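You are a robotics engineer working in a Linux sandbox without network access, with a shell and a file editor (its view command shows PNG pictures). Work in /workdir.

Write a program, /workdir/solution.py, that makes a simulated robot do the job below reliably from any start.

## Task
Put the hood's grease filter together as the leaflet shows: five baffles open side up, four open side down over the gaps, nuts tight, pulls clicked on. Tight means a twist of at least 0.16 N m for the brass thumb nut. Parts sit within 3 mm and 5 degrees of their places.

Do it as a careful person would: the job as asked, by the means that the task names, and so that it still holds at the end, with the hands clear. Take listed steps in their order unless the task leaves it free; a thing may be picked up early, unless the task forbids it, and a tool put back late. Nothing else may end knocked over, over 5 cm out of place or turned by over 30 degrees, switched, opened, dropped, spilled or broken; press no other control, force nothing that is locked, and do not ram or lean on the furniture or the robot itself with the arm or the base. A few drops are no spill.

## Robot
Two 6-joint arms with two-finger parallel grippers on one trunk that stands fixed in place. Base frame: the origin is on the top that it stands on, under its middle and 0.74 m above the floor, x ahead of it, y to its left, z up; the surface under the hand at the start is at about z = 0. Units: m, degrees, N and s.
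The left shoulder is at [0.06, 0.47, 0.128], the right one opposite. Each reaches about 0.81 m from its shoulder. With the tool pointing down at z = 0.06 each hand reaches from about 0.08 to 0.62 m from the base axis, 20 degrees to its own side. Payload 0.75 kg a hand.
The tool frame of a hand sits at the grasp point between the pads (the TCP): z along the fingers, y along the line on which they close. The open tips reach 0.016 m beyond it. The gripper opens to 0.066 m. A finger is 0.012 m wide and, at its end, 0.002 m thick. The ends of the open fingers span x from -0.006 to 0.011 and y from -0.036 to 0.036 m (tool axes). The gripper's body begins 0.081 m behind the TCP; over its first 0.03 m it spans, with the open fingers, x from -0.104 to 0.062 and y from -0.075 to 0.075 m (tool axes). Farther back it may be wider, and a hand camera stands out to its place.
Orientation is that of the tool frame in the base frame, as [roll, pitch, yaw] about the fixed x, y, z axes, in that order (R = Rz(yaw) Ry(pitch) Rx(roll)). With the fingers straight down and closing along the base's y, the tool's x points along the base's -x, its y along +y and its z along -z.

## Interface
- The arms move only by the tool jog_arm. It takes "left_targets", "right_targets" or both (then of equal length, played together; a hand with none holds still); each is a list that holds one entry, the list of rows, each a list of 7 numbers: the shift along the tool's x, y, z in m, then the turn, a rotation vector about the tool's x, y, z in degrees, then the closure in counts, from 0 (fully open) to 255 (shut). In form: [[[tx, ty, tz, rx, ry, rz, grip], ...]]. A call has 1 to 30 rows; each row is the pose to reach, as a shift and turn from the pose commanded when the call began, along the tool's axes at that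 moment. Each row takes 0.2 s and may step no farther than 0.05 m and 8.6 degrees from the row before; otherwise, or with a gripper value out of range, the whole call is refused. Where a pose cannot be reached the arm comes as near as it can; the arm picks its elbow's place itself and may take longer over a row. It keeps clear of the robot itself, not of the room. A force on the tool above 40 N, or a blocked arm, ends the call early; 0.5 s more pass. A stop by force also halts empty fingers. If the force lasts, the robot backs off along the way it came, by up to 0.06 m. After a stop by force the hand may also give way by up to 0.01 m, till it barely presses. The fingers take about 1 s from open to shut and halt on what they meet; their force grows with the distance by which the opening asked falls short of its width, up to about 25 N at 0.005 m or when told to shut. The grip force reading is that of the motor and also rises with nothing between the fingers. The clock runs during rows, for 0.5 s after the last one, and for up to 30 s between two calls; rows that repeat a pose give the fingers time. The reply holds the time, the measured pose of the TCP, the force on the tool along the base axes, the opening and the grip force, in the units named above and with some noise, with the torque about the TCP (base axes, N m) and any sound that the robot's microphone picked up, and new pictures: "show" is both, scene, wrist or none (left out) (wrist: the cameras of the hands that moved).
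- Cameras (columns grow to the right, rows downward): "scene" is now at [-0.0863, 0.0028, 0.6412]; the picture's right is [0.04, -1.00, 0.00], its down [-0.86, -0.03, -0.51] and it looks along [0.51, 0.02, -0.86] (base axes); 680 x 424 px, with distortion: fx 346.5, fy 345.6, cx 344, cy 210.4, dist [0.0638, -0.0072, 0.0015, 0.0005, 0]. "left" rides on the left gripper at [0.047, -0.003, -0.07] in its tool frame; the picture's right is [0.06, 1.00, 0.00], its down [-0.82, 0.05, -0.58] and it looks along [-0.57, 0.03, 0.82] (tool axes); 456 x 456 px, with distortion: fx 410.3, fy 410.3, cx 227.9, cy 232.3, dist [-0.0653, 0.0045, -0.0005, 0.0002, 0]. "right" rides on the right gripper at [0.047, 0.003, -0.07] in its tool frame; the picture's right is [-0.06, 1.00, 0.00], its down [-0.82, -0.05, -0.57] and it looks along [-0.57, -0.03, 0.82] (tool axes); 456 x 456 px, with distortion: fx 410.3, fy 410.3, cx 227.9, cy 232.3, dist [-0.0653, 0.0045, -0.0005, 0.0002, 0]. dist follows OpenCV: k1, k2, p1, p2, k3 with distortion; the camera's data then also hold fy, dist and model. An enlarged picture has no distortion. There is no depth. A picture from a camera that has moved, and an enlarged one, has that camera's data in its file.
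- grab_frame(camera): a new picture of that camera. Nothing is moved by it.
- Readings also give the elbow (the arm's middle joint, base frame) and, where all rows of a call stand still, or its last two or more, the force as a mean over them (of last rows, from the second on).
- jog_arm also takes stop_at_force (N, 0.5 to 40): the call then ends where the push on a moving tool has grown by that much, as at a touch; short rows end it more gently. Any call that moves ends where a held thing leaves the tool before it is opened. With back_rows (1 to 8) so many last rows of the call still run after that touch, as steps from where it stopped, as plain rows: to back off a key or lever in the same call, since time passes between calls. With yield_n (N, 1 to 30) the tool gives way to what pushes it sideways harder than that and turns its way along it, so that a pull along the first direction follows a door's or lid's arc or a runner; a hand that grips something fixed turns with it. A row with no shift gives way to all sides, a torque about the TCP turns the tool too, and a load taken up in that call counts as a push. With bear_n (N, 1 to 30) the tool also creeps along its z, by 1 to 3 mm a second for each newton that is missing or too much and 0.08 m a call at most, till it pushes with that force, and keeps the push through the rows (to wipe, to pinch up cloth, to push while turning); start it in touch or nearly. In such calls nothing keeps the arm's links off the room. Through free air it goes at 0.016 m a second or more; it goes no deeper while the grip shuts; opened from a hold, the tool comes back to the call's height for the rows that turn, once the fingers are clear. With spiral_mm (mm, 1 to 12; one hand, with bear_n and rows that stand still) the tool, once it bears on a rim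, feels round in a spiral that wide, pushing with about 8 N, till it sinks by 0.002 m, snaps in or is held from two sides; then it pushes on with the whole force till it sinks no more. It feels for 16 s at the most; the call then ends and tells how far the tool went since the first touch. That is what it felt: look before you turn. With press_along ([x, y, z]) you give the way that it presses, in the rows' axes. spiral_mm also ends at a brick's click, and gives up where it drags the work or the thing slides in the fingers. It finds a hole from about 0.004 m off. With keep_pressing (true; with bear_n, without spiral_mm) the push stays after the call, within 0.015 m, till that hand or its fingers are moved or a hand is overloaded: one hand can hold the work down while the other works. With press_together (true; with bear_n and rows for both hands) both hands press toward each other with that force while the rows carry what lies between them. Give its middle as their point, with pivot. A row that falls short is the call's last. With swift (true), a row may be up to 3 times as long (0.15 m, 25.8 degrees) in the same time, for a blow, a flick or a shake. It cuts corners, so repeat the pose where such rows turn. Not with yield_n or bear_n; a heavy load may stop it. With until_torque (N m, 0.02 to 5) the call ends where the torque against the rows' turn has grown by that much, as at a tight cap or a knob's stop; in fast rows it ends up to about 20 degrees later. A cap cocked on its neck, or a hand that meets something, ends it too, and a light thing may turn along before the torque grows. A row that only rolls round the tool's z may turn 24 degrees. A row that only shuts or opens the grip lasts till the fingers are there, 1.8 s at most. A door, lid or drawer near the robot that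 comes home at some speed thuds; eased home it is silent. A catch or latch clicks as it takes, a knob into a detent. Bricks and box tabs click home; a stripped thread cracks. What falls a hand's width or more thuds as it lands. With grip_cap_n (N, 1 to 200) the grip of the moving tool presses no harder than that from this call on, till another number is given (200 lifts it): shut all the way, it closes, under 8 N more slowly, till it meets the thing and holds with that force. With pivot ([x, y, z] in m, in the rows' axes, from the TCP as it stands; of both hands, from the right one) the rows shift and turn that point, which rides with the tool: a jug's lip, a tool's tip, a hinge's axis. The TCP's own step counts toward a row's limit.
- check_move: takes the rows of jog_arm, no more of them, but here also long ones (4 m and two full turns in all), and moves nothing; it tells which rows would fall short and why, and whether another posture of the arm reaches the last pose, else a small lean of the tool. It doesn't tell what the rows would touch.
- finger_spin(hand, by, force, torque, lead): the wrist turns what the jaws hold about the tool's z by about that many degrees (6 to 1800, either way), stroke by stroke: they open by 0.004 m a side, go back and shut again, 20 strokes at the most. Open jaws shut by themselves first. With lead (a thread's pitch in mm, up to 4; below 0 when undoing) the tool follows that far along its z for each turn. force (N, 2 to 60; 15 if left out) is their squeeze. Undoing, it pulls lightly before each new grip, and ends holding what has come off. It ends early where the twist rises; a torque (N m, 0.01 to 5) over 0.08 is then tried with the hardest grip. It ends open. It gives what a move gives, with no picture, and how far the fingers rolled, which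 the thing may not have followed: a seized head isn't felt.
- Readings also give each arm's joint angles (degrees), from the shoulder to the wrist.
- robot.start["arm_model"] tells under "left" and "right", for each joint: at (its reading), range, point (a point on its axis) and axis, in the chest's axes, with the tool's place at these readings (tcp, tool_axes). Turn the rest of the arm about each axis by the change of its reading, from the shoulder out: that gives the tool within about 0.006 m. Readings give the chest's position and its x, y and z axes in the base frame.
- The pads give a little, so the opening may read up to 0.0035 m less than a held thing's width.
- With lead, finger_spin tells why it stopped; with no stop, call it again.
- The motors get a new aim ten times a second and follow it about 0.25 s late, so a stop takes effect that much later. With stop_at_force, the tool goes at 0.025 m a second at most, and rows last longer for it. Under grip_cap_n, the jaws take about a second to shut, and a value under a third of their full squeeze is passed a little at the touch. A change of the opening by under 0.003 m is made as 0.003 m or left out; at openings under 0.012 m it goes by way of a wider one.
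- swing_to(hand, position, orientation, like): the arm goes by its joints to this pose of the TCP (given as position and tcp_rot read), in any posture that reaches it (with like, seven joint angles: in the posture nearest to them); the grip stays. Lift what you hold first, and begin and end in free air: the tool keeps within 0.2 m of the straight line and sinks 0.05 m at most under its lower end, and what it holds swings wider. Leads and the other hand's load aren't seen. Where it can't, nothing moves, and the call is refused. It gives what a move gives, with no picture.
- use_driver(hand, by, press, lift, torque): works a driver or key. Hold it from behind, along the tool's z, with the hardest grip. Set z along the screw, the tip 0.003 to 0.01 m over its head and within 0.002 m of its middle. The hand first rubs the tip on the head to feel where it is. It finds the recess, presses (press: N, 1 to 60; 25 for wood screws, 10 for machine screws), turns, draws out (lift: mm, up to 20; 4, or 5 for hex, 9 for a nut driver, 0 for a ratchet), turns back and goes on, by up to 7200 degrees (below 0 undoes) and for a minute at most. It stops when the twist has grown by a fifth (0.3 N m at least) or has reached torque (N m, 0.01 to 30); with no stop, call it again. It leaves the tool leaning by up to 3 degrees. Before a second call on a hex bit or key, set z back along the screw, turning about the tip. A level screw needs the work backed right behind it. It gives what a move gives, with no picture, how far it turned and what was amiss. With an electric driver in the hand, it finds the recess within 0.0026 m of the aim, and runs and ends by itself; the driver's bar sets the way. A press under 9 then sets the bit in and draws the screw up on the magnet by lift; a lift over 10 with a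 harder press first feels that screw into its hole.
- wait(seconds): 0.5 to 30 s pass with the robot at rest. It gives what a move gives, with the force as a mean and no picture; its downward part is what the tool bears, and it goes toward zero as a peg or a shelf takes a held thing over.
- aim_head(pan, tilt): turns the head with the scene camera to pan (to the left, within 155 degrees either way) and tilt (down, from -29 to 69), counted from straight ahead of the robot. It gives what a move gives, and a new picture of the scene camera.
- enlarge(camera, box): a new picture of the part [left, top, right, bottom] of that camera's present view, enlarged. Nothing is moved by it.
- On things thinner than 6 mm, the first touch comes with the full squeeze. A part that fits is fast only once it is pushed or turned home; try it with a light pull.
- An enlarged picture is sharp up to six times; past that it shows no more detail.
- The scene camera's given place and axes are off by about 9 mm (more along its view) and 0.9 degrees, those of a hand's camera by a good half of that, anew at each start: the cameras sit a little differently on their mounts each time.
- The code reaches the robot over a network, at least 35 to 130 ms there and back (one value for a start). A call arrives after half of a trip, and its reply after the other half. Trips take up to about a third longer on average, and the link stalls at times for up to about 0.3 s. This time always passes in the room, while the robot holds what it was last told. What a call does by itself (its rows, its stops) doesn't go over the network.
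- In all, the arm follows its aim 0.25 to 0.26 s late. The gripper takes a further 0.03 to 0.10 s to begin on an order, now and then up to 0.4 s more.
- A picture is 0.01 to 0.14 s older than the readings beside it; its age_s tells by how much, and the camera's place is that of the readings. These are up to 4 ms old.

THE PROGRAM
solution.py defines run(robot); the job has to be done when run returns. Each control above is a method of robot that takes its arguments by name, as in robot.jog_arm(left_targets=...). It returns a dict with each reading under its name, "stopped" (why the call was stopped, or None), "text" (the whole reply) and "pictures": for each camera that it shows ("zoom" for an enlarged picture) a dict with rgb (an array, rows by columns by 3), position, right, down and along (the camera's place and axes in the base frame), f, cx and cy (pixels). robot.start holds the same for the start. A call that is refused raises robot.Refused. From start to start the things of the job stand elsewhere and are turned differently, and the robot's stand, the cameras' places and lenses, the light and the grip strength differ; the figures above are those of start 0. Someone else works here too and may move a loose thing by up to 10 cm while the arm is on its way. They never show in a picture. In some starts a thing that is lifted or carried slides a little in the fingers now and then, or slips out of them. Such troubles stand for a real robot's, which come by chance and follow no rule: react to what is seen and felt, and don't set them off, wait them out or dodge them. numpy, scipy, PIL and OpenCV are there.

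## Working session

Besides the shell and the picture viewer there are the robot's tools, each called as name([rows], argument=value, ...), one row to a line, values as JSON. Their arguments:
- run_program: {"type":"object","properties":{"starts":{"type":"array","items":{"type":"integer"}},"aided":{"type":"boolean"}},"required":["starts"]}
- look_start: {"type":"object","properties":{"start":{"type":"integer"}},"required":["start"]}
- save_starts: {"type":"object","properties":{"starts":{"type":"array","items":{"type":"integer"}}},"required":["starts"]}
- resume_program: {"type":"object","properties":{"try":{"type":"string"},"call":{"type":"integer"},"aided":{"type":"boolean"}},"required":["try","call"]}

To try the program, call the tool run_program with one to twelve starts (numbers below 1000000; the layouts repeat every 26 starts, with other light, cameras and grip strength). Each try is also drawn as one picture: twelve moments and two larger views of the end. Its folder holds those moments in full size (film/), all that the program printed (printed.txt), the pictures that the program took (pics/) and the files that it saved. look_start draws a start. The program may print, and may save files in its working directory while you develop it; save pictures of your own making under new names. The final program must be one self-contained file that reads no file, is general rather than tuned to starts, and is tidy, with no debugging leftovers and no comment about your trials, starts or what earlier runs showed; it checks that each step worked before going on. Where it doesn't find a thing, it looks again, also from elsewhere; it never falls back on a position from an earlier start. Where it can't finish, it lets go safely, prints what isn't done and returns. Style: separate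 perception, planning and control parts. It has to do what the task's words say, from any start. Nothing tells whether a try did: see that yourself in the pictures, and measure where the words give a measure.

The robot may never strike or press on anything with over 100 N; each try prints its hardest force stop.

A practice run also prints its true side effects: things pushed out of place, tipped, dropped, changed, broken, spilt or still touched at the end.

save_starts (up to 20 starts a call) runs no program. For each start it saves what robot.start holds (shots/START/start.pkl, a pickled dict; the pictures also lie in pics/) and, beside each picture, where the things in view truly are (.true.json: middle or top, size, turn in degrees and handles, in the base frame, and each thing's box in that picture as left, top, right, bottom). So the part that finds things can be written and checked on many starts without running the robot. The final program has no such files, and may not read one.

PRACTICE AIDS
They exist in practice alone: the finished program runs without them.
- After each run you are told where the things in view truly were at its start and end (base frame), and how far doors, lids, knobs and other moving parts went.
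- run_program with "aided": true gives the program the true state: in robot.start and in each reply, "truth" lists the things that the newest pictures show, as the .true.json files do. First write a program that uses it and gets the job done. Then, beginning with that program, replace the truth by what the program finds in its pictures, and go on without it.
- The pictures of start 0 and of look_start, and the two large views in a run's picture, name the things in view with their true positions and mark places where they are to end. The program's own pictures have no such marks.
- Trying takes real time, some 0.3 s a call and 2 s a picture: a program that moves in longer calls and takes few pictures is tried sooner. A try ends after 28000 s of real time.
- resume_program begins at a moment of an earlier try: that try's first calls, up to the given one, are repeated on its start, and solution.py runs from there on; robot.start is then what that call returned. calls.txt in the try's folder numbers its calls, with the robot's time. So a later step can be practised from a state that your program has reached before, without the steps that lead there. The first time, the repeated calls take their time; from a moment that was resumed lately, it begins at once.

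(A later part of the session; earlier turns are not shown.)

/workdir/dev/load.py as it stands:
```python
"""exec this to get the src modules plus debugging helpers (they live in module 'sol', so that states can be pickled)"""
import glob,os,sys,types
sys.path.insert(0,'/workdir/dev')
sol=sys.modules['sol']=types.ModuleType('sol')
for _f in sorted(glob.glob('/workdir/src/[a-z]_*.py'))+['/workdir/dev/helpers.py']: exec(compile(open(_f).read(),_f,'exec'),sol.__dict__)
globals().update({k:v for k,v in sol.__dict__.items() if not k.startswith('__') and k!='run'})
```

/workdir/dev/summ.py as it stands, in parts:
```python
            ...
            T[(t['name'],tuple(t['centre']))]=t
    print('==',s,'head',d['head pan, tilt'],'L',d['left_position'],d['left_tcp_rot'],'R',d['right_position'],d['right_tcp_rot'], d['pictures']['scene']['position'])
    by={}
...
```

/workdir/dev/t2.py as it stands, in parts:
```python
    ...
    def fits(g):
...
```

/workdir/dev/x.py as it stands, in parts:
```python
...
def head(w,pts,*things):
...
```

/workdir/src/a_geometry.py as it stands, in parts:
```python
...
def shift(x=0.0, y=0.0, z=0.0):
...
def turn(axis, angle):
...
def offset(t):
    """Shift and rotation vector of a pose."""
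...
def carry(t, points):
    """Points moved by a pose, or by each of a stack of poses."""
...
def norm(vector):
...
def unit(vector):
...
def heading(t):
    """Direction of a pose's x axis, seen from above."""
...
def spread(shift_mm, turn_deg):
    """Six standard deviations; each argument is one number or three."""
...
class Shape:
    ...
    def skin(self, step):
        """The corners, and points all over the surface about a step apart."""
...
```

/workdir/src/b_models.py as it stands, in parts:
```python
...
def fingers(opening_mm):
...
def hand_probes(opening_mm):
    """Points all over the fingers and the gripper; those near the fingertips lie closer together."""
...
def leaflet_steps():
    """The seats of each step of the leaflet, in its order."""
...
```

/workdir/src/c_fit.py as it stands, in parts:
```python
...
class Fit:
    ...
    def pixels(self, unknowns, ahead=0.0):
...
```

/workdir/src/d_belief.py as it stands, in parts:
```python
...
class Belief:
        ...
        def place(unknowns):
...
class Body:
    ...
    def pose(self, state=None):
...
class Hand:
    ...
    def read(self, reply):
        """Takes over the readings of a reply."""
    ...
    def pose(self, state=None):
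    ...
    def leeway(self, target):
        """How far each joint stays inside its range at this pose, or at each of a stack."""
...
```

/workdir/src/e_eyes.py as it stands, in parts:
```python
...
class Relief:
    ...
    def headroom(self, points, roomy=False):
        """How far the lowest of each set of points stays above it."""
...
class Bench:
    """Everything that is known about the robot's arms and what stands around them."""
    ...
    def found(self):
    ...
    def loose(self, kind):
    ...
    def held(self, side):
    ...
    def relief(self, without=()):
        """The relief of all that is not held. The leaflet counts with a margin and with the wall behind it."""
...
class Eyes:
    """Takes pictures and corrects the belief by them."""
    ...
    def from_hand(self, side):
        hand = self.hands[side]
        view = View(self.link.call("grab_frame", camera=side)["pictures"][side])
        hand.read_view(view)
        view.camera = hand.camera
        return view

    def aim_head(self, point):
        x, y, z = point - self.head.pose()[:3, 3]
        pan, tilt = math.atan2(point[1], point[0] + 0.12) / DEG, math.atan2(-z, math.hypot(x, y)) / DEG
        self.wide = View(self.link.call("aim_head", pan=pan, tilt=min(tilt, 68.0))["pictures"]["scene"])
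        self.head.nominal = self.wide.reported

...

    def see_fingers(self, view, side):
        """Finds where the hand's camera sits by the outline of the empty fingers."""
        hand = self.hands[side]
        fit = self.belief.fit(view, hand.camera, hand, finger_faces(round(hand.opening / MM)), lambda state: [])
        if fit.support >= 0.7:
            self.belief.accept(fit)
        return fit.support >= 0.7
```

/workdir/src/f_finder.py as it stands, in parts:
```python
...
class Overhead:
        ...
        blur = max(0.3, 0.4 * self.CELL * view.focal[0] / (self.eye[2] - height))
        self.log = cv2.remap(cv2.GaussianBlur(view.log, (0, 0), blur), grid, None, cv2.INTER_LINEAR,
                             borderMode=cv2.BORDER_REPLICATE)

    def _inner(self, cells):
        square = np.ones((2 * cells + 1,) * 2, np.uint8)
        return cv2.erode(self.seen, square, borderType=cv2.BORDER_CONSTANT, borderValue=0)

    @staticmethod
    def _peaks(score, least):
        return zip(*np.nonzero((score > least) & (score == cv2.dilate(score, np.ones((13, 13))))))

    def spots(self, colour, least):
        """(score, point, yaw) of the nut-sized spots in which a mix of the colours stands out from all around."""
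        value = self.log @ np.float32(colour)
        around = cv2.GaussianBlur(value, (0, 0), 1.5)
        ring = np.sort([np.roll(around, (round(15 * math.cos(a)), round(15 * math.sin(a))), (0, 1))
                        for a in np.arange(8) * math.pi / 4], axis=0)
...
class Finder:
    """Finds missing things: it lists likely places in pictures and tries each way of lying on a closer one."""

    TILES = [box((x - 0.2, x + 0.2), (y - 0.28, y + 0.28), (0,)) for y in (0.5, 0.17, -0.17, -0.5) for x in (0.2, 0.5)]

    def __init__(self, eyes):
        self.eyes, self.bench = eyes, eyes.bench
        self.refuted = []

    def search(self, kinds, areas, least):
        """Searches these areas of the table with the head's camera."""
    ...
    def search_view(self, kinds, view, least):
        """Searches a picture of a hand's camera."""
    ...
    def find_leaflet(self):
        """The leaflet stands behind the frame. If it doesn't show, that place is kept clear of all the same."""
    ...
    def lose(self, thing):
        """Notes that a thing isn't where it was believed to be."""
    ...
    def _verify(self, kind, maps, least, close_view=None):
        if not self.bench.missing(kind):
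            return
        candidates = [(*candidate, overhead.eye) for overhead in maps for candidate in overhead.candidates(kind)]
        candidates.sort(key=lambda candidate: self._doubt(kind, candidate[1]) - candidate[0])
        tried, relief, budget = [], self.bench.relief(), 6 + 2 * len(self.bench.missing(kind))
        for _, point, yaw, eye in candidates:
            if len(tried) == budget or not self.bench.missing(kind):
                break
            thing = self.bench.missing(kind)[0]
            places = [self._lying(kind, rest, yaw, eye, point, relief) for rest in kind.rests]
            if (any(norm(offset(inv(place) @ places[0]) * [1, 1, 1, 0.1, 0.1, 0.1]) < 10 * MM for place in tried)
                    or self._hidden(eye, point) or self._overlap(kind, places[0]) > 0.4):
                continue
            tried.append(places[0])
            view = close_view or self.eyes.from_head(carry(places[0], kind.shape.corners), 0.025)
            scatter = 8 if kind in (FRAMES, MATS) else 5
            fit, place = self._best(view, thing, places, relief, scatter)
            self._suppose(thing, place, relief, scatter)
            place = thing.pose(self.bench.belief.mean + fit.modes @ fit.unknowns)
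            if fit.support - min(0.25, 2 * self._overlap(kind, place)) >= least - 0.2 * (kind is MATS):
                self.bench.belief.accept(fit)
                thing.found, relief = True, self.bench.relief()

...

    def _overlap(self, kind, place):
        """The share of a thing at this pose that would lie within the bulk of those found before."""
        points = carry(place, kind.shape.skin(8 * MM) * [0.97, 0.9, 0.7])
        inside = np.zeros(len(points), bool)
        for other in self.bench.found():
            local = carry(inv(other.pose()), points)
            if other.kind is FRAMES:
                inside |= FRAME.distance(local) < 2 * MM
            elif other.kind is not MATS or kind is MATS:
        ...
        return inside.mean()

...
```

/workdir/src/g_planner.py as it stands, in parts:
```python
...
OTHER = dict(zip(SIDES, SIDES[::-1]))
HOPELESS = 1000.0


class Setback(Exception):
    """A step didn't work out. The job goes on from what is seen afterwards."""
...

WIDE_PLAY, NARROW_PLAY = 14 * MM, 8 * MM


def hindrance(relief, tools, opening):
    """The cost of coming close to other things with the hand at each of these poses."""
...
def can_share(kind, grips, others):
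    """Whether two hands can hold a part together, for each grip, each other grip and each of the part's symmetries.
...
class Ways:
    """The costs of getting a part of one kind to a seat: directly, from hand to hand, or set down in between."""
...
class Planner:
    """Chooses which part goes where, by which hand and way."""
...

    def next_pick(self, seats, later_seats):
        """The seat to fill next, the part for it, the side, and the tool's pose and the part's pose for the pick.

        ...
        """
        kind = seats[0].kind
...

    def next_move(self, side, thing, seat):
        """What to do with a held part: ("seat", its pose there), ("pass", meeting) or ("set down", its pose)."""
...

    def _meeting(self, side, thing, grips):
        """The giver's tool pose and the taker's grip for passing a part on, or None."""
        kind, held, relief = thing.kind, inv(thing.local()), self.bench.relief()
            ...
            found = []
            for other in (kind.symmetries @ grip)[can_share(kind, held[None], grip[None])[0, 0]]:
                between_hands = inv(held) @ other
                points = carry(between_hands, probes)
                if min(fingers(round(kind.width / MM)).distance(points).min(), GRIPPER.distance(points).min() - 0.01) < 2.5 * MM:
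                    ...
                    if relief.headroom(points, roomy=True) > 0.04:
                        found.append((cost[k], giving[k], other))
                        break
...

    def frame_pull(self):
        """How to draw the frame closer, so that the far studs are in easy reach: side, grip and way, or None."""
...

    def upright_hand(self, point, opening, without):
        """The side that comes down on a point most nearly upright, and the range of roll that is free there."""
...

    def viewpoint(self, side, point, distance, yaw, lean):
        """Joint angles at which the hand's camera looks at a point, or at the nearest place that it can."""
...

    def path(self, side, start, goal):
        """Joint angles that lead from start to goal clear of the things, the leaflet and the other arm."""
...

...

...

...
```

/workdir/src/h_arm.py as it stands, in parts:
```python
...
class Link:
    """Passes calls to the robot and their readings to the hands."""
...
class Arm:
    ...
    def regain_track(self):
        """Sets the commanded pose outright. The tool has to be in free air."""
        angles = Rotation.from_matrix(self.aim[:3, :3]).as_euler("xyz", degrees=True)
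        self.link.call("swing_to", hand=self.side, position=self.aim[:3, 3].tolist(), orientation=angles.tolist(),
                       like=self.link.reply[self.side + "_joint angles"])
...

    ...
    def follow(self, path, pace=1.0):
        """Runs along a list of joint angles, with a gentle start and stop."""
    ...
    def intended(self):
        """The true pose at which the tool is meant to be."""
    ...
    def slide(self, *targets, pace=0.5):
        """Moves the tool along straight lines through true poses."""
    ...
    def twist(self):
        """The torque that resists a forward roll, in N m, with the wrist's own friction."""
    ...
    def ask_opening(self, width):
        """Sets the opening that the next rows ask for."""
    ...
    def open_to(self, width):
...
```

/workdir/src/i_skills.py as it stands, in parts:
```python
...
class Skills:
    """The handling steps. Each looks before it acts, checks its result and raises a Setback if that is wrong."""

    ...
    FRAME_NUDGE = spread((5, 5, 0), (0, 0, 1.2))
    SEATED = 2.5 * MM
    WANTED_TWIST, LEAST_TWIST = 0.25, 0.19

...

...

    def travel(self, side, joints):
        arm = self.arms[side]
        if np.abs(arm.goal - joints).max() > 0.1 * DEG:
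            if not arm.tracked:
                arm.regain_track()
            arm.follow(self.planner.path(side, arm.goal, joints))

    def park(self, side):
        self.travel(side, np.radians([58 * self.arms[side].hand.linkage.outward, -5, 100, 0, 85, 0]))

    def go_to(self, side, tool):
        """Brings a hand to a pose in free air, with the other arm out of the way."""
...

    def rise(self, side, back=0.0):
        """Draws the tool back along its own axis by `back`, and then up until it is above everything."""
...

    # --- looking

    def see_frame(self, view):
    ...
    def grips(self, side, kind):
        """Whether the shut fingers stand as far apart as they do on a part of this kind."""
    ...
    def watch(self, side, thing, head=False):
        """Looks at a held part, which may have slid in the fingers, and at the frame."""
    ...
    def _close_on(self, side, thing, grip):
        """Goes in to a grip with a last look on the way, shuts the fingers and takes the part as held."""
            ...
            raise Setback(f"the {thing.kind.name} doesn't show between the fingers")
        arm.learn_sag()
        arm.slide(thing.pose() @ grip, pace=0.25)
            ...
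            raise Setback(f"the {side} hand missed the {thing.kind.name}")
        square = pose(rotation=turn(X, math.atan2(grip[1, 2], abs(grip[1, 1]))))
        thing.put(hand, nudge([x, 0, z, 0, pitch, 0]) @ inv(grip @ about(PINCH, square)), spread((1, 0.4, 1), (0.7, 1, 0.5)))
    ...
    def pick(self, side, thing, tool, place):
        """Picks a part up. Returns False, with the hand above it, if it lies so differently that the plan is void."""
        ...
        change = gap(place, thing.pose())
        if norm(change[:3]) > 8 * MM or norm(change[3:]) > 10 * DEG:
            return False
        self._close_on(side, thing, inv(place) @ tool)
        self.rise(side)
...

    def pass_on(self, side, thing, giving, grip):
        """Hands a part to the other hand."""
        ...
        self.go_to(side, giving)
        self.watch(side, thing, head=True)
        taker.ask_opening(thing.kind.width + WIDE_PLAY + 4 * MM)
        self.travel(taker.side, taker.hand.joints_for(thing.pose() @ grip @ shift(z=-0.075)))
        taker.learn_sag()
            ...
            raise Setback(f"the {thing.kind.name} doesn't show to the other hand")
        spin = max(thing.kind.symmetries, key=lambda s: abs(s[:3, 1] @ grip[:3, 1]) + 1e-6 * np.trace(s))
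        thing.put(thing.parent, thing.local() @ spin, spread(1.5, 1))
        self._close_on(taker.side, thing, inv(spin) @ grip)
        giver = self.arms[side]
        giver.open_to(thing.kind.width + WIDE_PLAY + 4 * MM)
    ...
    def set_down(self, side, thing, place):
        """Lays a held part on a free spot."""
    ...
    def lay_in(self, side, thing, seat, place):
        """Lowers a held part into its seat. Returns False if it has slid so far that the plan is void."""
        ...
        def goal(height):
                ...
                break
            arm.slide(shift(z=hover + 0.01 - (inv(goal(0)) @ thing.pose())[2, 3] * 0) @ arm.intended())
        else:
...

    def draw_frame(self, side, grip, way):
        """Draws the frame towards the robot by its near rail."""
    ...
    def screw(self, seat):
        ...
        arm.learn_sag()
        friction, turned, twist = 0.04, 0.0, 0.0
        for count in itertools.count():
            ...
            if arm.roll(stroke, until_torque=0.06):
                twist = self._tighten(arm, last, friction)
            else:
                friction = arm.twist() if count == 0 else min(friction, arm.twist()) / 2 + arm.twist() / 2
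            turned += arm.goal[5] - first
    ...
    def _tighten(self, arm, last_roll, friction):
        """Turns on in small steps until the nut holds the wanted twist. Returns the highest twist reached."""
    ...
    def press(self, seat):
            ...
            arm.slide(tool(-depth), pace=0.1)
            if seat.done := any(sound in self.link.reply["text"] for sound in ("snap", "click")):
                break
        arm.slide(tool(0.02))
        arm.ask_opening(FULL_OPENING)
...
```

```bash
cd /workdir; python - <<'E'
def sub(p,*pairs):
    s=open(p).read()
    for a,b in pairs:
        assert s.count(a)==1,(p,a,s.count(a))
        s=s.replace(a,b)
    open(p,'w').write(s)
def cut(p,a,b,new):
    s=open(p).read(); i=s.index(a); j=s.index(b,i) if b else len(s); open(p,'w').write(s[:i]+new+s[j:])
p='src/f_finder.py'
cut(p,'    def _overlap(','    @staticmethod\n    def _level','''    def _known(self, kind, place, eye, point):
        """Whether a candidate is something that was found before."""
        if kind.is_round:
            ray = unit(point - eye)
            return any(norm(np.cross(other.pose()[:3, 3] - eye, ray)) < 13 * MM
                       for other in self.bench.found() if other.kind is kind)
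        return self._overlap(kind, place, 20 * MM) > 0.4

    def _overlap(self, kind, place, reach=0.0):
        """The largest share of a thing at this pose that lies within another, or at most `reach` above it."""
        points, shares = carry(place, kind.shape.skin(8 * MM) * [0.97, 0.9, 0.7]), [0.0]
        for other in self.bench.found():
            local = carry(inv(other.pose()), points)
            if other.kind is FRAMES:
                shares.append((FRAME.distance(local) < reach / 4).mean())
            elif other.kind is not MATS or kind is MATS:
                low, high = other.shape.corners.min(axis=0), other.shape.corners.max(axis=0)
                shares.append(((local > low - reach * Z) & (local < high + reach * Z)).all(axis=1).mean())
        return max(shares)

''')
sub(p,("self._overlap(kind, places[0]) > 0.4):","self._known(kind, places[0], eye, point)):"))
p='src/g_planner.py'
sub(p,('''WIDE_PLAY, NARROW_PLAY = 14 * MM, 8 * MM


''',''),('''HOPELESS = 1000.0
''','''HOPELESS = 1000.0
WIDE_PLAY, NARROW_PLAY = 14 * MM, 8 * MM
'''),
('''            for other in (kind.symmetries @ grip)[can_share(kind, held[None], grip[None])[0, 0]]:
                between_hands = inv(held) @ other
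''','''            for spin in kind.symmetries[can_share(kind, held[None], grip[None])[0, 0]]:
                between_hands = inv(held) @ spin @ grip
'''),("found.append((cost[k], giving[k], other))","found.append((cost[k], giving[k], spin, grip))"),
('''"""The giver's tool pose and the taker's grip for passing a part on, or None."""''','''"""For passing a part on: the giver's tool pose, a symmetry of the part and the taker's grip; or None."""'''))
cut(p,'    def viewpoint(','    def path(','''    def viewpoint(self, side, point, distance, yaws, lean):
        """A tool pose at which the hand's camera looks at a point, or at the nearest place that it can."""
        hand = self.hands[side]
        tools = np.array([turn(Z, yaw) @ turn(Y, math.pi + lean) for yaw in yaws])
        cameras = tools @ hand.camera.nominal
        ideal = point - distance * cameras[:, :3, 2] - cameras[:, :3, 3]
        home = np.array([0.27, 0.6 * hand.linkage.shoulder[1], ideal[0, 2]])
        tools = np.array([pose(at + share * (home - at), tool) for share in np.linspace(0, 1, 30) for at, tool in zip(ideal, tools)])
        clear = self.bench.relief().headroom(carry(tools, hand_probes(66)), roomy=True) > 0.04
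        return tools[np.argmax(clear & (hand.leeway(tools).min(axis=1) > 3 * DEG))]

''')
p='src/i_skills.py'
sub(p,("square = pose(rotation=turn(X, math.atan2(grip[1, 2], abs(grip[1, 1]))))","square = turn(X, math.atan(grip[1, 2] / grip[1, 1]))"),
("def pass_on(self, side, thing, giving, grip):","def pass_on(self, side, thing, giving, spin, grip):"),
('''        self.watch(side, thing, head=True)
        taker.ask_opening''','''        self.watch(side, thing, head=True)
        thing.put(thing.parent, thing.local() @ spin, spread(1.5, 1))
        taker.ask_opening'''),
('''        spin = max(thing.kind.symmetries, key=lambda s: abs(s[:3, 1] @ grip[:3, 1]) + 1e-6 * np.trace(s))
        thing.put(thing.parent, thing.local() @ spin, spread(1.5, 1))
        self._close_on(taker.side, thing, inv(spin) @ grip)
''','''        self._close_on(taker.side, thing, grip)
'''),
("arm.slide(shift(z=hover + 0.01 - (inv(goal(0)) @ thing.pose())[2, 3] * 0) @ arm.intended())","arm.slide(shift(z=hover + 2 * MM) @ arm.intended())"),
('''            if seat.done := any(sound in self.link.reply["text"] for sound in ("snap", "click")):
                break
''','''            seat.done = any(sound in self.link.reply["text"] for sound in ("snap", "click"))
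            if seat.done:
                break
'''),
("friction, turned, twist = 0.04, 0.0, 0.0","frictions, turned, twist = [0.04], 0.0, 0.0"),
("twist = self._tighten(arm, last, friction)","twist = self._tighten(arm, last, np.median(frictions))"),
("friction = arm.twist() if count == 0 else min(friction, arm.twist()) / 2 + arm.twist() / 2","frictions.append(arm.twist())"),
('''        if norm(change[:3]) > 8 * MM or norm(change[3:]) > 10 * DEG:
            return False
''','''        if norm(change[:3]) > 8 * MM or norm(change[3:]) > (10 + 5 * thing.setbacks) * DEG:
            thing.setbacks += 0.5
            return False
'''))
E
cat > src/j_job.py <<'E'
# ======================================================================================
# The job
# ======================================================================================

class Job:
    """Works through the leaflet's steps, one move at a time, and plans anew after each."""

    MOST_SETBACKS, MOST_MOVES = 10, 24
    PARTS = (BARS, MATS, BAFFLES, NUTS, PULLS)

    def __init__(self, robot):
        self.bench = Bench(robot.start)
        link = Link(robot, self.bench.hands)
        self.eyes = Eyes(link, self.bench)
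        self.finder, self.planner = Finder(self.eyes), Planner(self.bench)
        self.skills = Skills(link, self.bench, self.eyes, self.finder, self.planner)
        self.steps = leaflet_steps()
        self.preparations = [self.find_frame, self.calibrate_left, self.calibrate_right, self.survey, self.draw_frame]
        self.thing = self.seat = None
        self.searched_for = set()

    def open_seats(self):
        """The seats that are not done, step by step."""
        steps = [[seat for seat in step if not seat.done] for step in self.steps]
        return [step for step in steps if step]

    def work(self):
        """Goes on until all is done, or until one seat has taken too many tries."""
        setbacks = moves = 0
        while self.open_seats() and setbacks <= self.MOST_SETBACKS and moves <= self.MOST_MOVES:
            left = len(self.preparations) + sum(map(len, self.open_seats()))
            try:
                if self.preparations:
                    self.preparations[0]()
                    self.preparations.pop(0)
                else:
                    self.advance()
            except Setback as setback:
                print(f"Trying again: {setback}.")
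                setbacks += 1
                self.recover()
            moves += 1
            if len(self.preparations) + sum(map(len, self.open_seats())) < left:
                setbacks = moves = 0

    def finish(self):
        """Puts down what is still held, takes the hands away and tells what isn't done."""
        for side in SIDES:
            for _ in range(3):
                try:
                    if self.bench.held(side):
                        self.skills.set_down(side, self.bench.held(side), self.planner.spot(side, self.bench.held(side)))
                    self.skills.park(side)
                    break
                except Setback:
                    self.recover()
        undone = [seat.name for step in self.open_seats() for seat in step]
        print("Not done: " + ", ".join(undone) + "." if undone else "The grease filter is put together.")

    # --- getting ready

    def find_frame(self):
        for side in SIDES:
            self.skills.park(side)
        for areas in ([box((0.15, 0.55), (-0.33, 0.33), (0,))], Finder.TILES):
            self.finder.search([FRAMES], areas, 0.65)
        if not self.bench.frame.found:
            raise Setback("the frame doesn't show")
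        self.finder.find_leaflet()

    def calibrate(self, side):
        """Looks at the frame from several postures, which shows how the arm and its camera truly stand."""
        arm = self.skills.arms[side]
        outward, seen = arm.hand.linkage.outward, 0
        for opening, (x, y), distance, yaw, lean in ((66, (0, 0.05), 0.34, 0, 10), (50, (0.02, 0.02), 0.26, -40, 5),
                                                     (None, (0.06, 0.08), 0.22, 35, -5), (None, (-0.06, 0.06), 0.22, -80, 15),
                                                     (None, (0.03, 0.1), 0.2, 0, -10)):
            point = carry(self.bench.frame.pose(), [(x, y * outward, 0.02)])[0]
            arm.ask_opening(opening * MM if opening else FULL_OPENING)
            self.skills.go_to(side, self.planner.viewpoint(side, point, distance, [yaw * outward * DEG], lean * DEG))
            view = self.eyes.from_hand(side)
            if opening:
                self.eyes.see_fingers(view, side)
            seen += self.eyes.see(view, self.bench.frame, 0.6)
        if seen < 3:
            raise Setback(f"the {side} hand's camera doesn't show the frame")

    def calibrate_left(self):
        self.calibrate("left")

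    def calibrate_right(self):
        self.calibrate("right")

    def survey(self):
        for side in SIDES:
            self.skills.park(side)
        self.finder.search(self.PARTS, Finder.TILES, 0.7)
        self.bench.fixtures += [(BAR_RESTS, bar.pose()) for bar in self.bench.loose(BARS)]

    def draw_frame(self):
        plan = self.planner.frame_pull()
        if plan:
            self.preparations[0] = lambda: None
            self.skills.draw_frame(*plan)

    # --- the work

    def advance(self):
        """Makes the next move: fastens a part that lies on its seat, goes on with a held one, or picks one up."""
        seats, *later = self.open_seats()
        laid = next((seat for seat in seats if seat.thing), None)
        side = next((side for side in SIDES if self.bench.held(side)), None)
        if laid:
            self.thing = laid.thing
            (self.skills.screw if laid.kind is NUTS else self.skills.press)(laid)
        elif side:
            self.carry_on(side, self.bench.held(side), self.seat)
        else:
            self.look_for(seats[0].kind)
            self.seat, self.thing, side, tool, place = self.planner.next_pick(seats, sum(later, []))
            self.skills.pick(side, self.thing, tool, place)

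    def carry_on(self, side, thing, seat):
        move, plan = self.planner.next_move(side, thing, seat)
        if move == "pass":
            self.skills.pass_on(side, thing, *plan)
        elif move == "set down":
            self.skills.set_down(side, thing, plan)
        elif self.skills.lay_in(side, thing, seat, plan):
            seat.done = not seat.proud

    def look_for(self, kind):
        """Searches for the missing parts of a kind: where they were, all over, and then with the hands' cameras."""
        missing = self.bench.missing(kind)
        if not missing or (self.bench.loose(kind) and self.searched_for.issuperset(missing)):
            return
        for side in SIDES:
            self.skills.park(side)
        last_seen = [thing.pose()[:3, 3] * [1, 1, 0] for thing in missing if thing.pose()[0, 3]]
        self.finder.search([kind], [point + box((-0.22, 0.22), (-0.24, 0.24), (0,)) for point in last_seen], 0.68)
        self.finder.search([kind], Finder.TILES, 0.68)
        for x, y in ((0.13, 0.63), (0.4, 0.6), (0.6, 0.35), (0.35, 0.33), (0.1, 0.2), (0.32, 0.05)):
            for side in SIDES[::-1]:
                if self.bench.missing(kind):
                    point = np.array([x, y * self.bench.hands[side].linkage.outward, 0])
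                    self.skills.go_to(side, self.planner.viewpoint(side, point, 0.34, np.arange(8) * 45 * DEG, 15 * DEG))
                    self.finder.search_view([kind], self.eyes.from_hand(side), 0.62)
        if self.bench.missing(kind):
            for side in SIDES:
                self.skills.park(side)
            self.finder.search([kind], Finder.TILES, 0.55)
        self.searched_for = set(self.bench.missing(kind))
        if not self.bench.loose(kind):
            raise Setback(f"no {kind.name} is to be seen")

    def recover(self):
        """Brings both hands into free air after a setback, and notes a part that has left the fingers."""
        if self.thing:
            self.thing.setbacks += 1
        for side in sorted(SIDES, key=lambda side: self.bench.held(side) is not None):
            try:
                self.skills.get_clear(side)
            except Setback as setback:
                print(f"While getting clear, {setback}.")


def run(robot):
    job = Job(robot)
    job.work()
    job.finish()
E
python - <<'E'
exec(open('/dev/stdin').read()) if 0 else None
def sub(p,*pairs):
    s=open(p).read()
    for a,b in pairs:
        assert s.count(a)==1,(p,a,s.count(a))
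        s=s.replace(a,b)
    open(p,'w').write(s)
sub('/workdir/src/i_skills.py',('''    # --- looking
''','''    def get_clear(self, side):
        """Gets a hand into free air from wherever a setback has left it."""
        arm, thing = self.arms[side], self.bench.held(side)
        if thing and not self.grips(side, thing.kind):
            self.finder.lose(thing)
            thing, arm.load = None, 0.0
        if not thing and arm.closure == 255:
            arm.open_to(max(arm.hand.opening + NARROW_PLAY, 0.04))
        if not self.parked(side):
            self.rise(side, 0.0 if thing else 0.05)

    # --- looking
'''),('''    def park(self, side):
        self.travel(side, np.radians([58 * self.arms[side].hand.linkage.outward, -5, 100, 0, 85, 0]))
''','''    def parked(self, side):
        return np.abs(self.arms[side].goal - self.PARK * [self.arms[side].hand.linkage.outward, 1, 1, 1, 1, 1]).max() < 3 * DEG

    def park(self, side):
        if not self.parked(side):
            self.travel(side, self.PARK * [self.arms[side].hand.linkage.outward, 1, 1, 1, 1, 1])
'''),('''    SEATED = 2.5 * MM
''','''    PARK = np.radians([58, -5, 100, 0, 85, 0])
    SEATED = 2.5 * MM
'''),('''        if np.abs(arm.goal - joints).max() > 0.1 * DEG:
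            if not arm.tracked:
                arm.regain_track()
            arm.follow(self.planner.path(side, arm.goal, joints))
''','''        if not arm.tracked:
            arm.regain_track()
        arm.follow(self.planner.path(side, arm.goal, joints))
'''))
sub('/workdir/src/g_planner.py',('''    def _meeting(''','''    def spot(self, side, thing):
        """The pose at which a held part is most easily set down."""
        ways = Ways(self.bench, thing.kind, inv(thing.local())[None])
        holds = min((puts[side] for puts, _ in ways.spots), key=lambda holds: holds.cost[0], default=None)
        if holds is None or holds.cost[0] >= HOPELESS:
            raise Setback(f"there is no place to set the {thing.kind.name} down")
        return holds.place[0]

    def _meeting('''))
E
cat > dev/edit.py <<'E'
def sub(p,*pairs):
    p='/workdir/src/'+p if '/' not in p else p
    s=open(p).read()
    for a,b in pairs:
        assert s.count(a)==1,(p,a,s.count(a))
        s=s.replace(a,b)
    open(p,'w').write(s)
def cut(p,a,b,new):
    p='/workdir/src/'+p if '/' not in p else p
    s=open(p).read(); assert s.count(a)==1,(a,s.count(a)); i=s.index(a); j=s.index(b,i) if b else len(s); open(p,'w').write(s[:i]+new+s[j:])
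E
cat > dev/helpers.py <<'E'
import glob,os,sys,time,pickle,traceback
from mont import mont
np.set_printoptions(suppress=True,linewidth=200,precision=2)
def mmd(g): return np.r_[g[:3]*1000,g[3:]/DEG].round(1)
def P(T): return '(%.0f %.0f %.1f yaw %.1f tilt %.1f)'%(*T[:3,3]*1000,heading(T)/DEG,math.acos(np.clip(T[2,2],-1,1))/DEG)
def draw(fit,k=1,im=None):
    if im is None: im=cv2.resize(fit.view.rgb,None,fx=k,fy=k,interpolation=cv2.INTER_CUBIC)
    if len(fit.chosen) and hasattr(fit,'found') and len(fit.found)==len(fit.chosen):
        for u,v,f in zip(fit.pixels(fit.unknowns,-0.0003),fit.pixels(fit.unknowns,0.0003),fit.found):
            cv2.line(im,tuple((((u+.5)*k-.5)*16).astype(int)),tuple((((v+.5)*k-.5)*16).astype(int)),(0,255,0) if f>.5 else (255,0,0),1,cv2.LINE_AA,4)
    return im
def save(name,im): cv2.imwrite(name,np.ascontiguousarray(im[...,::-1]))
NAMES={id(k.shape):k.name.split()[-1] for k in KINDS}
class Dbg:
    n=0; t0=time.time(); calls=0; time=0; file=None; view=None; im=None; name=None; row=0; robot=None; fits=[]; stop=None
class Halt(BaseException): pass
def log(*a):
    if Dbg.file is None: Dbg.file=open('log.txt','a')
    print('[%d %.0fs]'%(Dbg.calls,Dbg.time),*a,file=Dbg.file,flush=True)
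SHARED={k:v for k,v in globals().items() if isinstance(v,(Shape,Kind))}
class _P(pickle.Pickler):
    def persistent_id(self,o):
        if isinstance(o,(Shape,Kind)):
            for k,v in SHARED.items():
                if v is o: return k
        if o is Dbg.robot and o is not None: return 'robot'
        if isinstance(o,np.ndarray) and o.shape==(8000,4,4): return 'meet'
class _U(pickle.Unpickler):
    def persistent_load(self,k):
        if k=='meet': return Planner(type('B',(),{'hands':0})).meeting_poses
        return Dbg.robot if k=='robot' else SHARED[k]
def checkpoint(job):
    os.makedirs('ck',exist_ok=True)
    w=job.eyes.wide; keep=(w.rgb,w.log,w._maps); w.rgb=w.log=None; w._maps={}
    l=job.eyes.link; r=l.reply; l.reply={k:v for k,v in r.items() if k!='pictures'}
    with open('ck/%04d.pkl'%Dbg.calls,'wb') as f: _P(f).dump(job)
    w.rgb,w.log,w._maps=keep; l.reply=r
def restore(run,call):
    with open('/workdir/runs/%s/ck/%04d.pkl'%(run,call),'rb') as f: state=_U(f).load()
    Dbg.calls=call
    return state
def wrap_method(cls,name,before=None,after=None):
    f0=getattr(cls,name)
    def f(self,*a,**k):
        if before: before(self,*a,**k)
        t=time.time(); r=f0(self,*a,**k)
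        if after: after(self,r,time.time()-t,*a,**k)
        return r
    f.__name__=name; setattr(cls,name,f)
def F(arm): return np.array(arm.link.reply[arm.side+'_force']).round(0)
def instrument(robot,pics=True):
    Dbg.robot=robot
    os.makedirs('fits',exist_ok=True)
    def fitted(self,f,dt,view,camera,body,shape,blockers):
        f.name=NAMES.get(id(shape),'fingers'); f.ch=mmd(offset(inv(f.place(np.zeros(6)))@f.place(f.unknowns)))
        f.im=draw(f) if pics else None
        if Dbg.view is not view: Dbg.view,Dbg.im,Dbg.name,Dbg.row=view,view.rgb.copy(),'fits/%04d.jpg'%Dbg.calls,0
        Dbg.fits.append(f)
    wrap_method(Belief,'fit',after=fitted)
    def show(f,tag):
        log('   ',tag,'H' if f.view.size[0]>460 else 'w',f.name,'%.2f ext %.0f u %.1f'%(f.support,f.extent,norm(f.unknowns)),f.ch,'of',' '.join('%.2f'%g.support for g in Dbg.fits),'(#%d)'%[g is f for g in Dbg.fits].index(True)); Dbg.fits=[]
        if pics:
            m=(f.im!=f.view.rgb).any(2); Dbg.im[m]=f.im[m]; Dbg.row+=1
            cv2.putText(Dbg.im,'c%d %s %s %.2f'%(Dbg.calls,tag,f.name,f.support),(4,14+13*Dbg.row),0,0.4,(255,255,0),1); cv2.imwrite(Dbg.name,Dbg.im[...,::-1],[cv2.IMWRITE_JPEG_QUALITY,90])
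    wrap_method(Belief,'accept',before=lambda self,f:show(f,'ok'))
    def flush(*a,**k):
        if Dbg.fits: show(max(Dbg.fits,key=lambda f:f.merit),'NO')
    for c,n in ((Eyes,'see'),(Eyes,'see_fingers'),(Finder,'confirm'),(Finder,'_verify')): wrap_method(c,n,after=flush)
    wrap_method(Finder,'_best',before=lambda self,v,t,places,*a:(flush(),log('  try',t.kind.name,P(places[0]))))
    c0=Link.call
    def call(self,name,**kw):
        flush()
        try: r=c0(self,name,**kw)
        except Exception as e:
            log('REFUSED',name,e); raise
        Dbg.calls+=1; Dbg.time=r.get('time',Dbg.time)
        if r.get('stopped'): log('STOPPED',name,r['stopped'])
        extra=[l for l in r['text'].split('\n') if not l.startswith(('time','left_','right_','chest','head pan','left joints','right joints'))]
        if extra and name not in('enlarge','grab_frame','check_move','aim_head','swing_to'): log('TEXT',name,extra)
        return r
    Link.call=call
    def world(self,*a,**k):
        for t in self.bench.things: log('  thing',t.kind.name,P(t.pose()) if t.found else 'MISSING')
    wrap_method(Job,'survey',after=world)
    def step(self):
        checkpoint(self); log('CK real %.0f'%(time.time()-Dbg.t0),'open',[len(s) for s in self.open_seats()])
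        if Dbg.stop and Dbg.stop(self): raise Halt
    for n in ('advance','survey','draw_frame'): wrap_method(Job,n,before=step)
    wrap_method(Job,'calibrate',after=lambda self,r,dt,s:log('calibrated',s,self.bench.belief.mean[self.bench.hands[s].zeros]/DEG,'cam',mmd(self.bench.belief.mean[self.bench.hands[s].camera.block]),'head',mmd(self.bench.belief.mean[self.eyes.head.block])))
    wrap_method(Job,'recover',before=lambda self:log('SETBACK',sys.exc_info()[1]))
    wrap_method(Planner,'next_pick',after=lambda self,r,dt,*a:log('PICK',r[0].name,(r[0].place[:2,3]*1000),r[2],P(r[4]),'grip',mmd(offset(inv(r[4])@r[3]@turn(Y,math.pi))),'%.1fs'%dt))
    wrap_method(Planner,'next_move',after=lambda self,r,dt,s,t,seat:log('MOVE',r[0],s,P(r[1][0] if r[0]=='pass' else r[1]),'held',mmd(offset(inv(t.local())@turn(Y,math.pi))),*(['then',mmd(offset(r[1][2]@turn(Y,math.pi)))] if r[0]=='pass' else []),'%.1fs'%dt))
    wrap_method(Planner,'frame_pull',after=lambda self,r,dt:log('PULL FRAME',r and (r[0],r[2])))
    wrap_method(Planner,'upright_hand',after=lambda self,r,dt,*a:log('UPRIGHT',r[0],np.degrees(r[1])))
    wrap_method(Thing,'misfit',after=lambda self,r,dt,T:log('  misfit %.1f %.1f'%(r[0]*1000,r[1]*1000),mmd(gap(T,self.pose()))))
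    wrap_method(Arm,'learn_sag',before=lambda self:log('  dq',self.side[0],(self.hand.joints-self.goal)/DEG,'bias',self.bias/DEG))
    wrap_method(Arm,'open_to',after=lambda self,r,dt,w:log('  open',self.side[0],'%.0f -> %.1f'%(w*1000,self.hand.opening*1000),F(self),mmd(gap(self.intended(),self.hand.pose()))))
    wrap_method(Arm,'slide',after=lambda self,r,dt,*a,**k:log('  slid',self.side[0],'%.0f'%(self.hand.pose()[2,3]*1000),mmd(gap(a[-1],self.hand.pose())),F(self)))
    wrap_method(Arm,'roll',after=lambda self,r,dt,a,**k:a>0 and log('  roll %.0f'%(self.goal[5]/DEG),'twist %.2f'%self.twist(),'STOP'*r))
    wrap_method(Skills,'_tighten',after=lambda self,r,dt,*a:log('  tightened %.2f'%r,'friction %.2f'%a[2]))
def dev_run(robot,resume=None,stop=None):
    instrument(robot); Dbg.stop=stop
    try:
        job=restore(*resume) if resume else Job(robot)
        job.work(); job.finish(); log('END real %.0f'%(time.time()-Dbg.t0),[len(s) for s in job.open_seats()])
    except Halt: log('HALT')
    except Exception:
        log('CRASH',traceback.format_exc()); raise
DOWN=rot(Y*math.pi)
def down(x,y,z,yaw=0,lean=0): return pose((x,y,z),rot(Z*yaw*DEG)@rot(-Y*lean*DEG)@DOWN)
E
python - <<'E'
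import sys; sys.path.insert(0,'/workdir/dev')
from edit import *
sub('j_job.py',("self.preparations = [self.find_frame, self.calibrate_left, self.calibrate_right, self.survey, self.draw_frame]","self.prepared = 0"),
('''        setbacks = moves = 0
        while''','''        preparations = [self.find_frame, *(functools.partial(self.calibrate, side) for side in SIDES), self.survey,
                        self.draw_frame]
        setbacks = moves = 0
        while'''),
("left = len(self.preparations) + sum(map(len, self.open_seats()))","left = sum(map(len, self.open_seats())) - self.prepared"),
('''                if self.preparations:
                    self.preparations[0]()
                    self.preparations.pop(0)
''','''                if self.prepared < len(preparations):
                    preparations[self.prepared]()
                    self.prepared += 1
'''),
("if len(self.preparations) + sum(map(len, self.open_seats())) < left:","if sum(map(len, self.open_seats())) - self.prepared < left:"),
('''    def calibrate_left(self):
        self.calibrate("left")

    def calibrate_right(self):
        self.calibrate("right")

''',''),
('''        if plan:
            self.preparations[0] = lambda: None
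''','''        if plan and not self.drawn:
            self.drawn = True
'''),("self.prepared = 0","self.prepared, self.drawn = 0, False"))
E
cat > solution.py <<'E'
exec(open('/workdir/dev/load.py').read())
def run(robot):
    dev_run(robot,stop=lambda job:job.prepared>=5)
E
python -c "
import time;t=time.time()
exec(open('/workdir/dev/load.py').read());print(time.time()-t); t=time.time(); print(len(hand_probes(46)),time.time()-t)
s=pickle.load(open('shots/0/start.pkl','rb'))
class R: start=s; Refused=ValueError
j=Job(R); t=time.time(); r=j.bench.relief(); print(time.time()-t)
t=time.time(); print(len(j.planner.path('left',j.skills.arms['left'].goal,Skills.PARK)),time.time()-t)
"
```

```text
0.5401549339294434
673 0.0327761173248291
0.00820159912109375
76 0.050347328186035156
```

```bash
cd /workdir; ls; ls src dev runs; wc -l src/*.py; cat solution.py
```

```text
dev
pics
runs
shots
solution.py
src
start0
dev:
__pycache__
a.png
armfit.py
armfit2.py
b.png
cad.py
cad2.py
cad3.py
cad4.py
edit.py
exp9.py
fing.py
fing2.py
fing3.py
fing4.py
fr.py
helpers.py
lib0.py
load.py
m0.png
m12.png
m18.png
m24.png
m6.png
meas0.py
mm.py
mont.py
mounts.pkl
p.json
poses.pkl
reg.py
settles.txt
summ.py
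t1.py
t2.py
t3.py
t4.py
t5.py
t6.py
x.py

runs:
002_start1
004_start1
005_start0
006_start0
007_start0
008_start0
009_start0
010_start0
011_start0
012_start0
013_start0
014_start0
015_start0
016_start0
017_start0
018_start0
019_start0
020_start0
021_start0
022_start27
022_start28
022_start30
022_start35

src:
a_geometry.py
b_models.py
c_fit.py
d_belief.py
e_eyes.py
f_finder.py
g_planner.py
h_arm.py
i_skills.py
j_job.py
   204 src/a_geometry.py
   203 src/b_models.py
   169 src/c_fit.py
   165 src/d_belief.py
   166 src/e_eyes.py
   206 src/f_finder.py
   284 src/g_planner.py
   128 src/h_arm.py
   325 src/i_skills.py
   166 src/j_job.py
  2016 total
exec(open('/workdir/dev/load.py').read())
def run(robot):
    dev_run(robot,stop=lambda job:job.prepared>=5)
```

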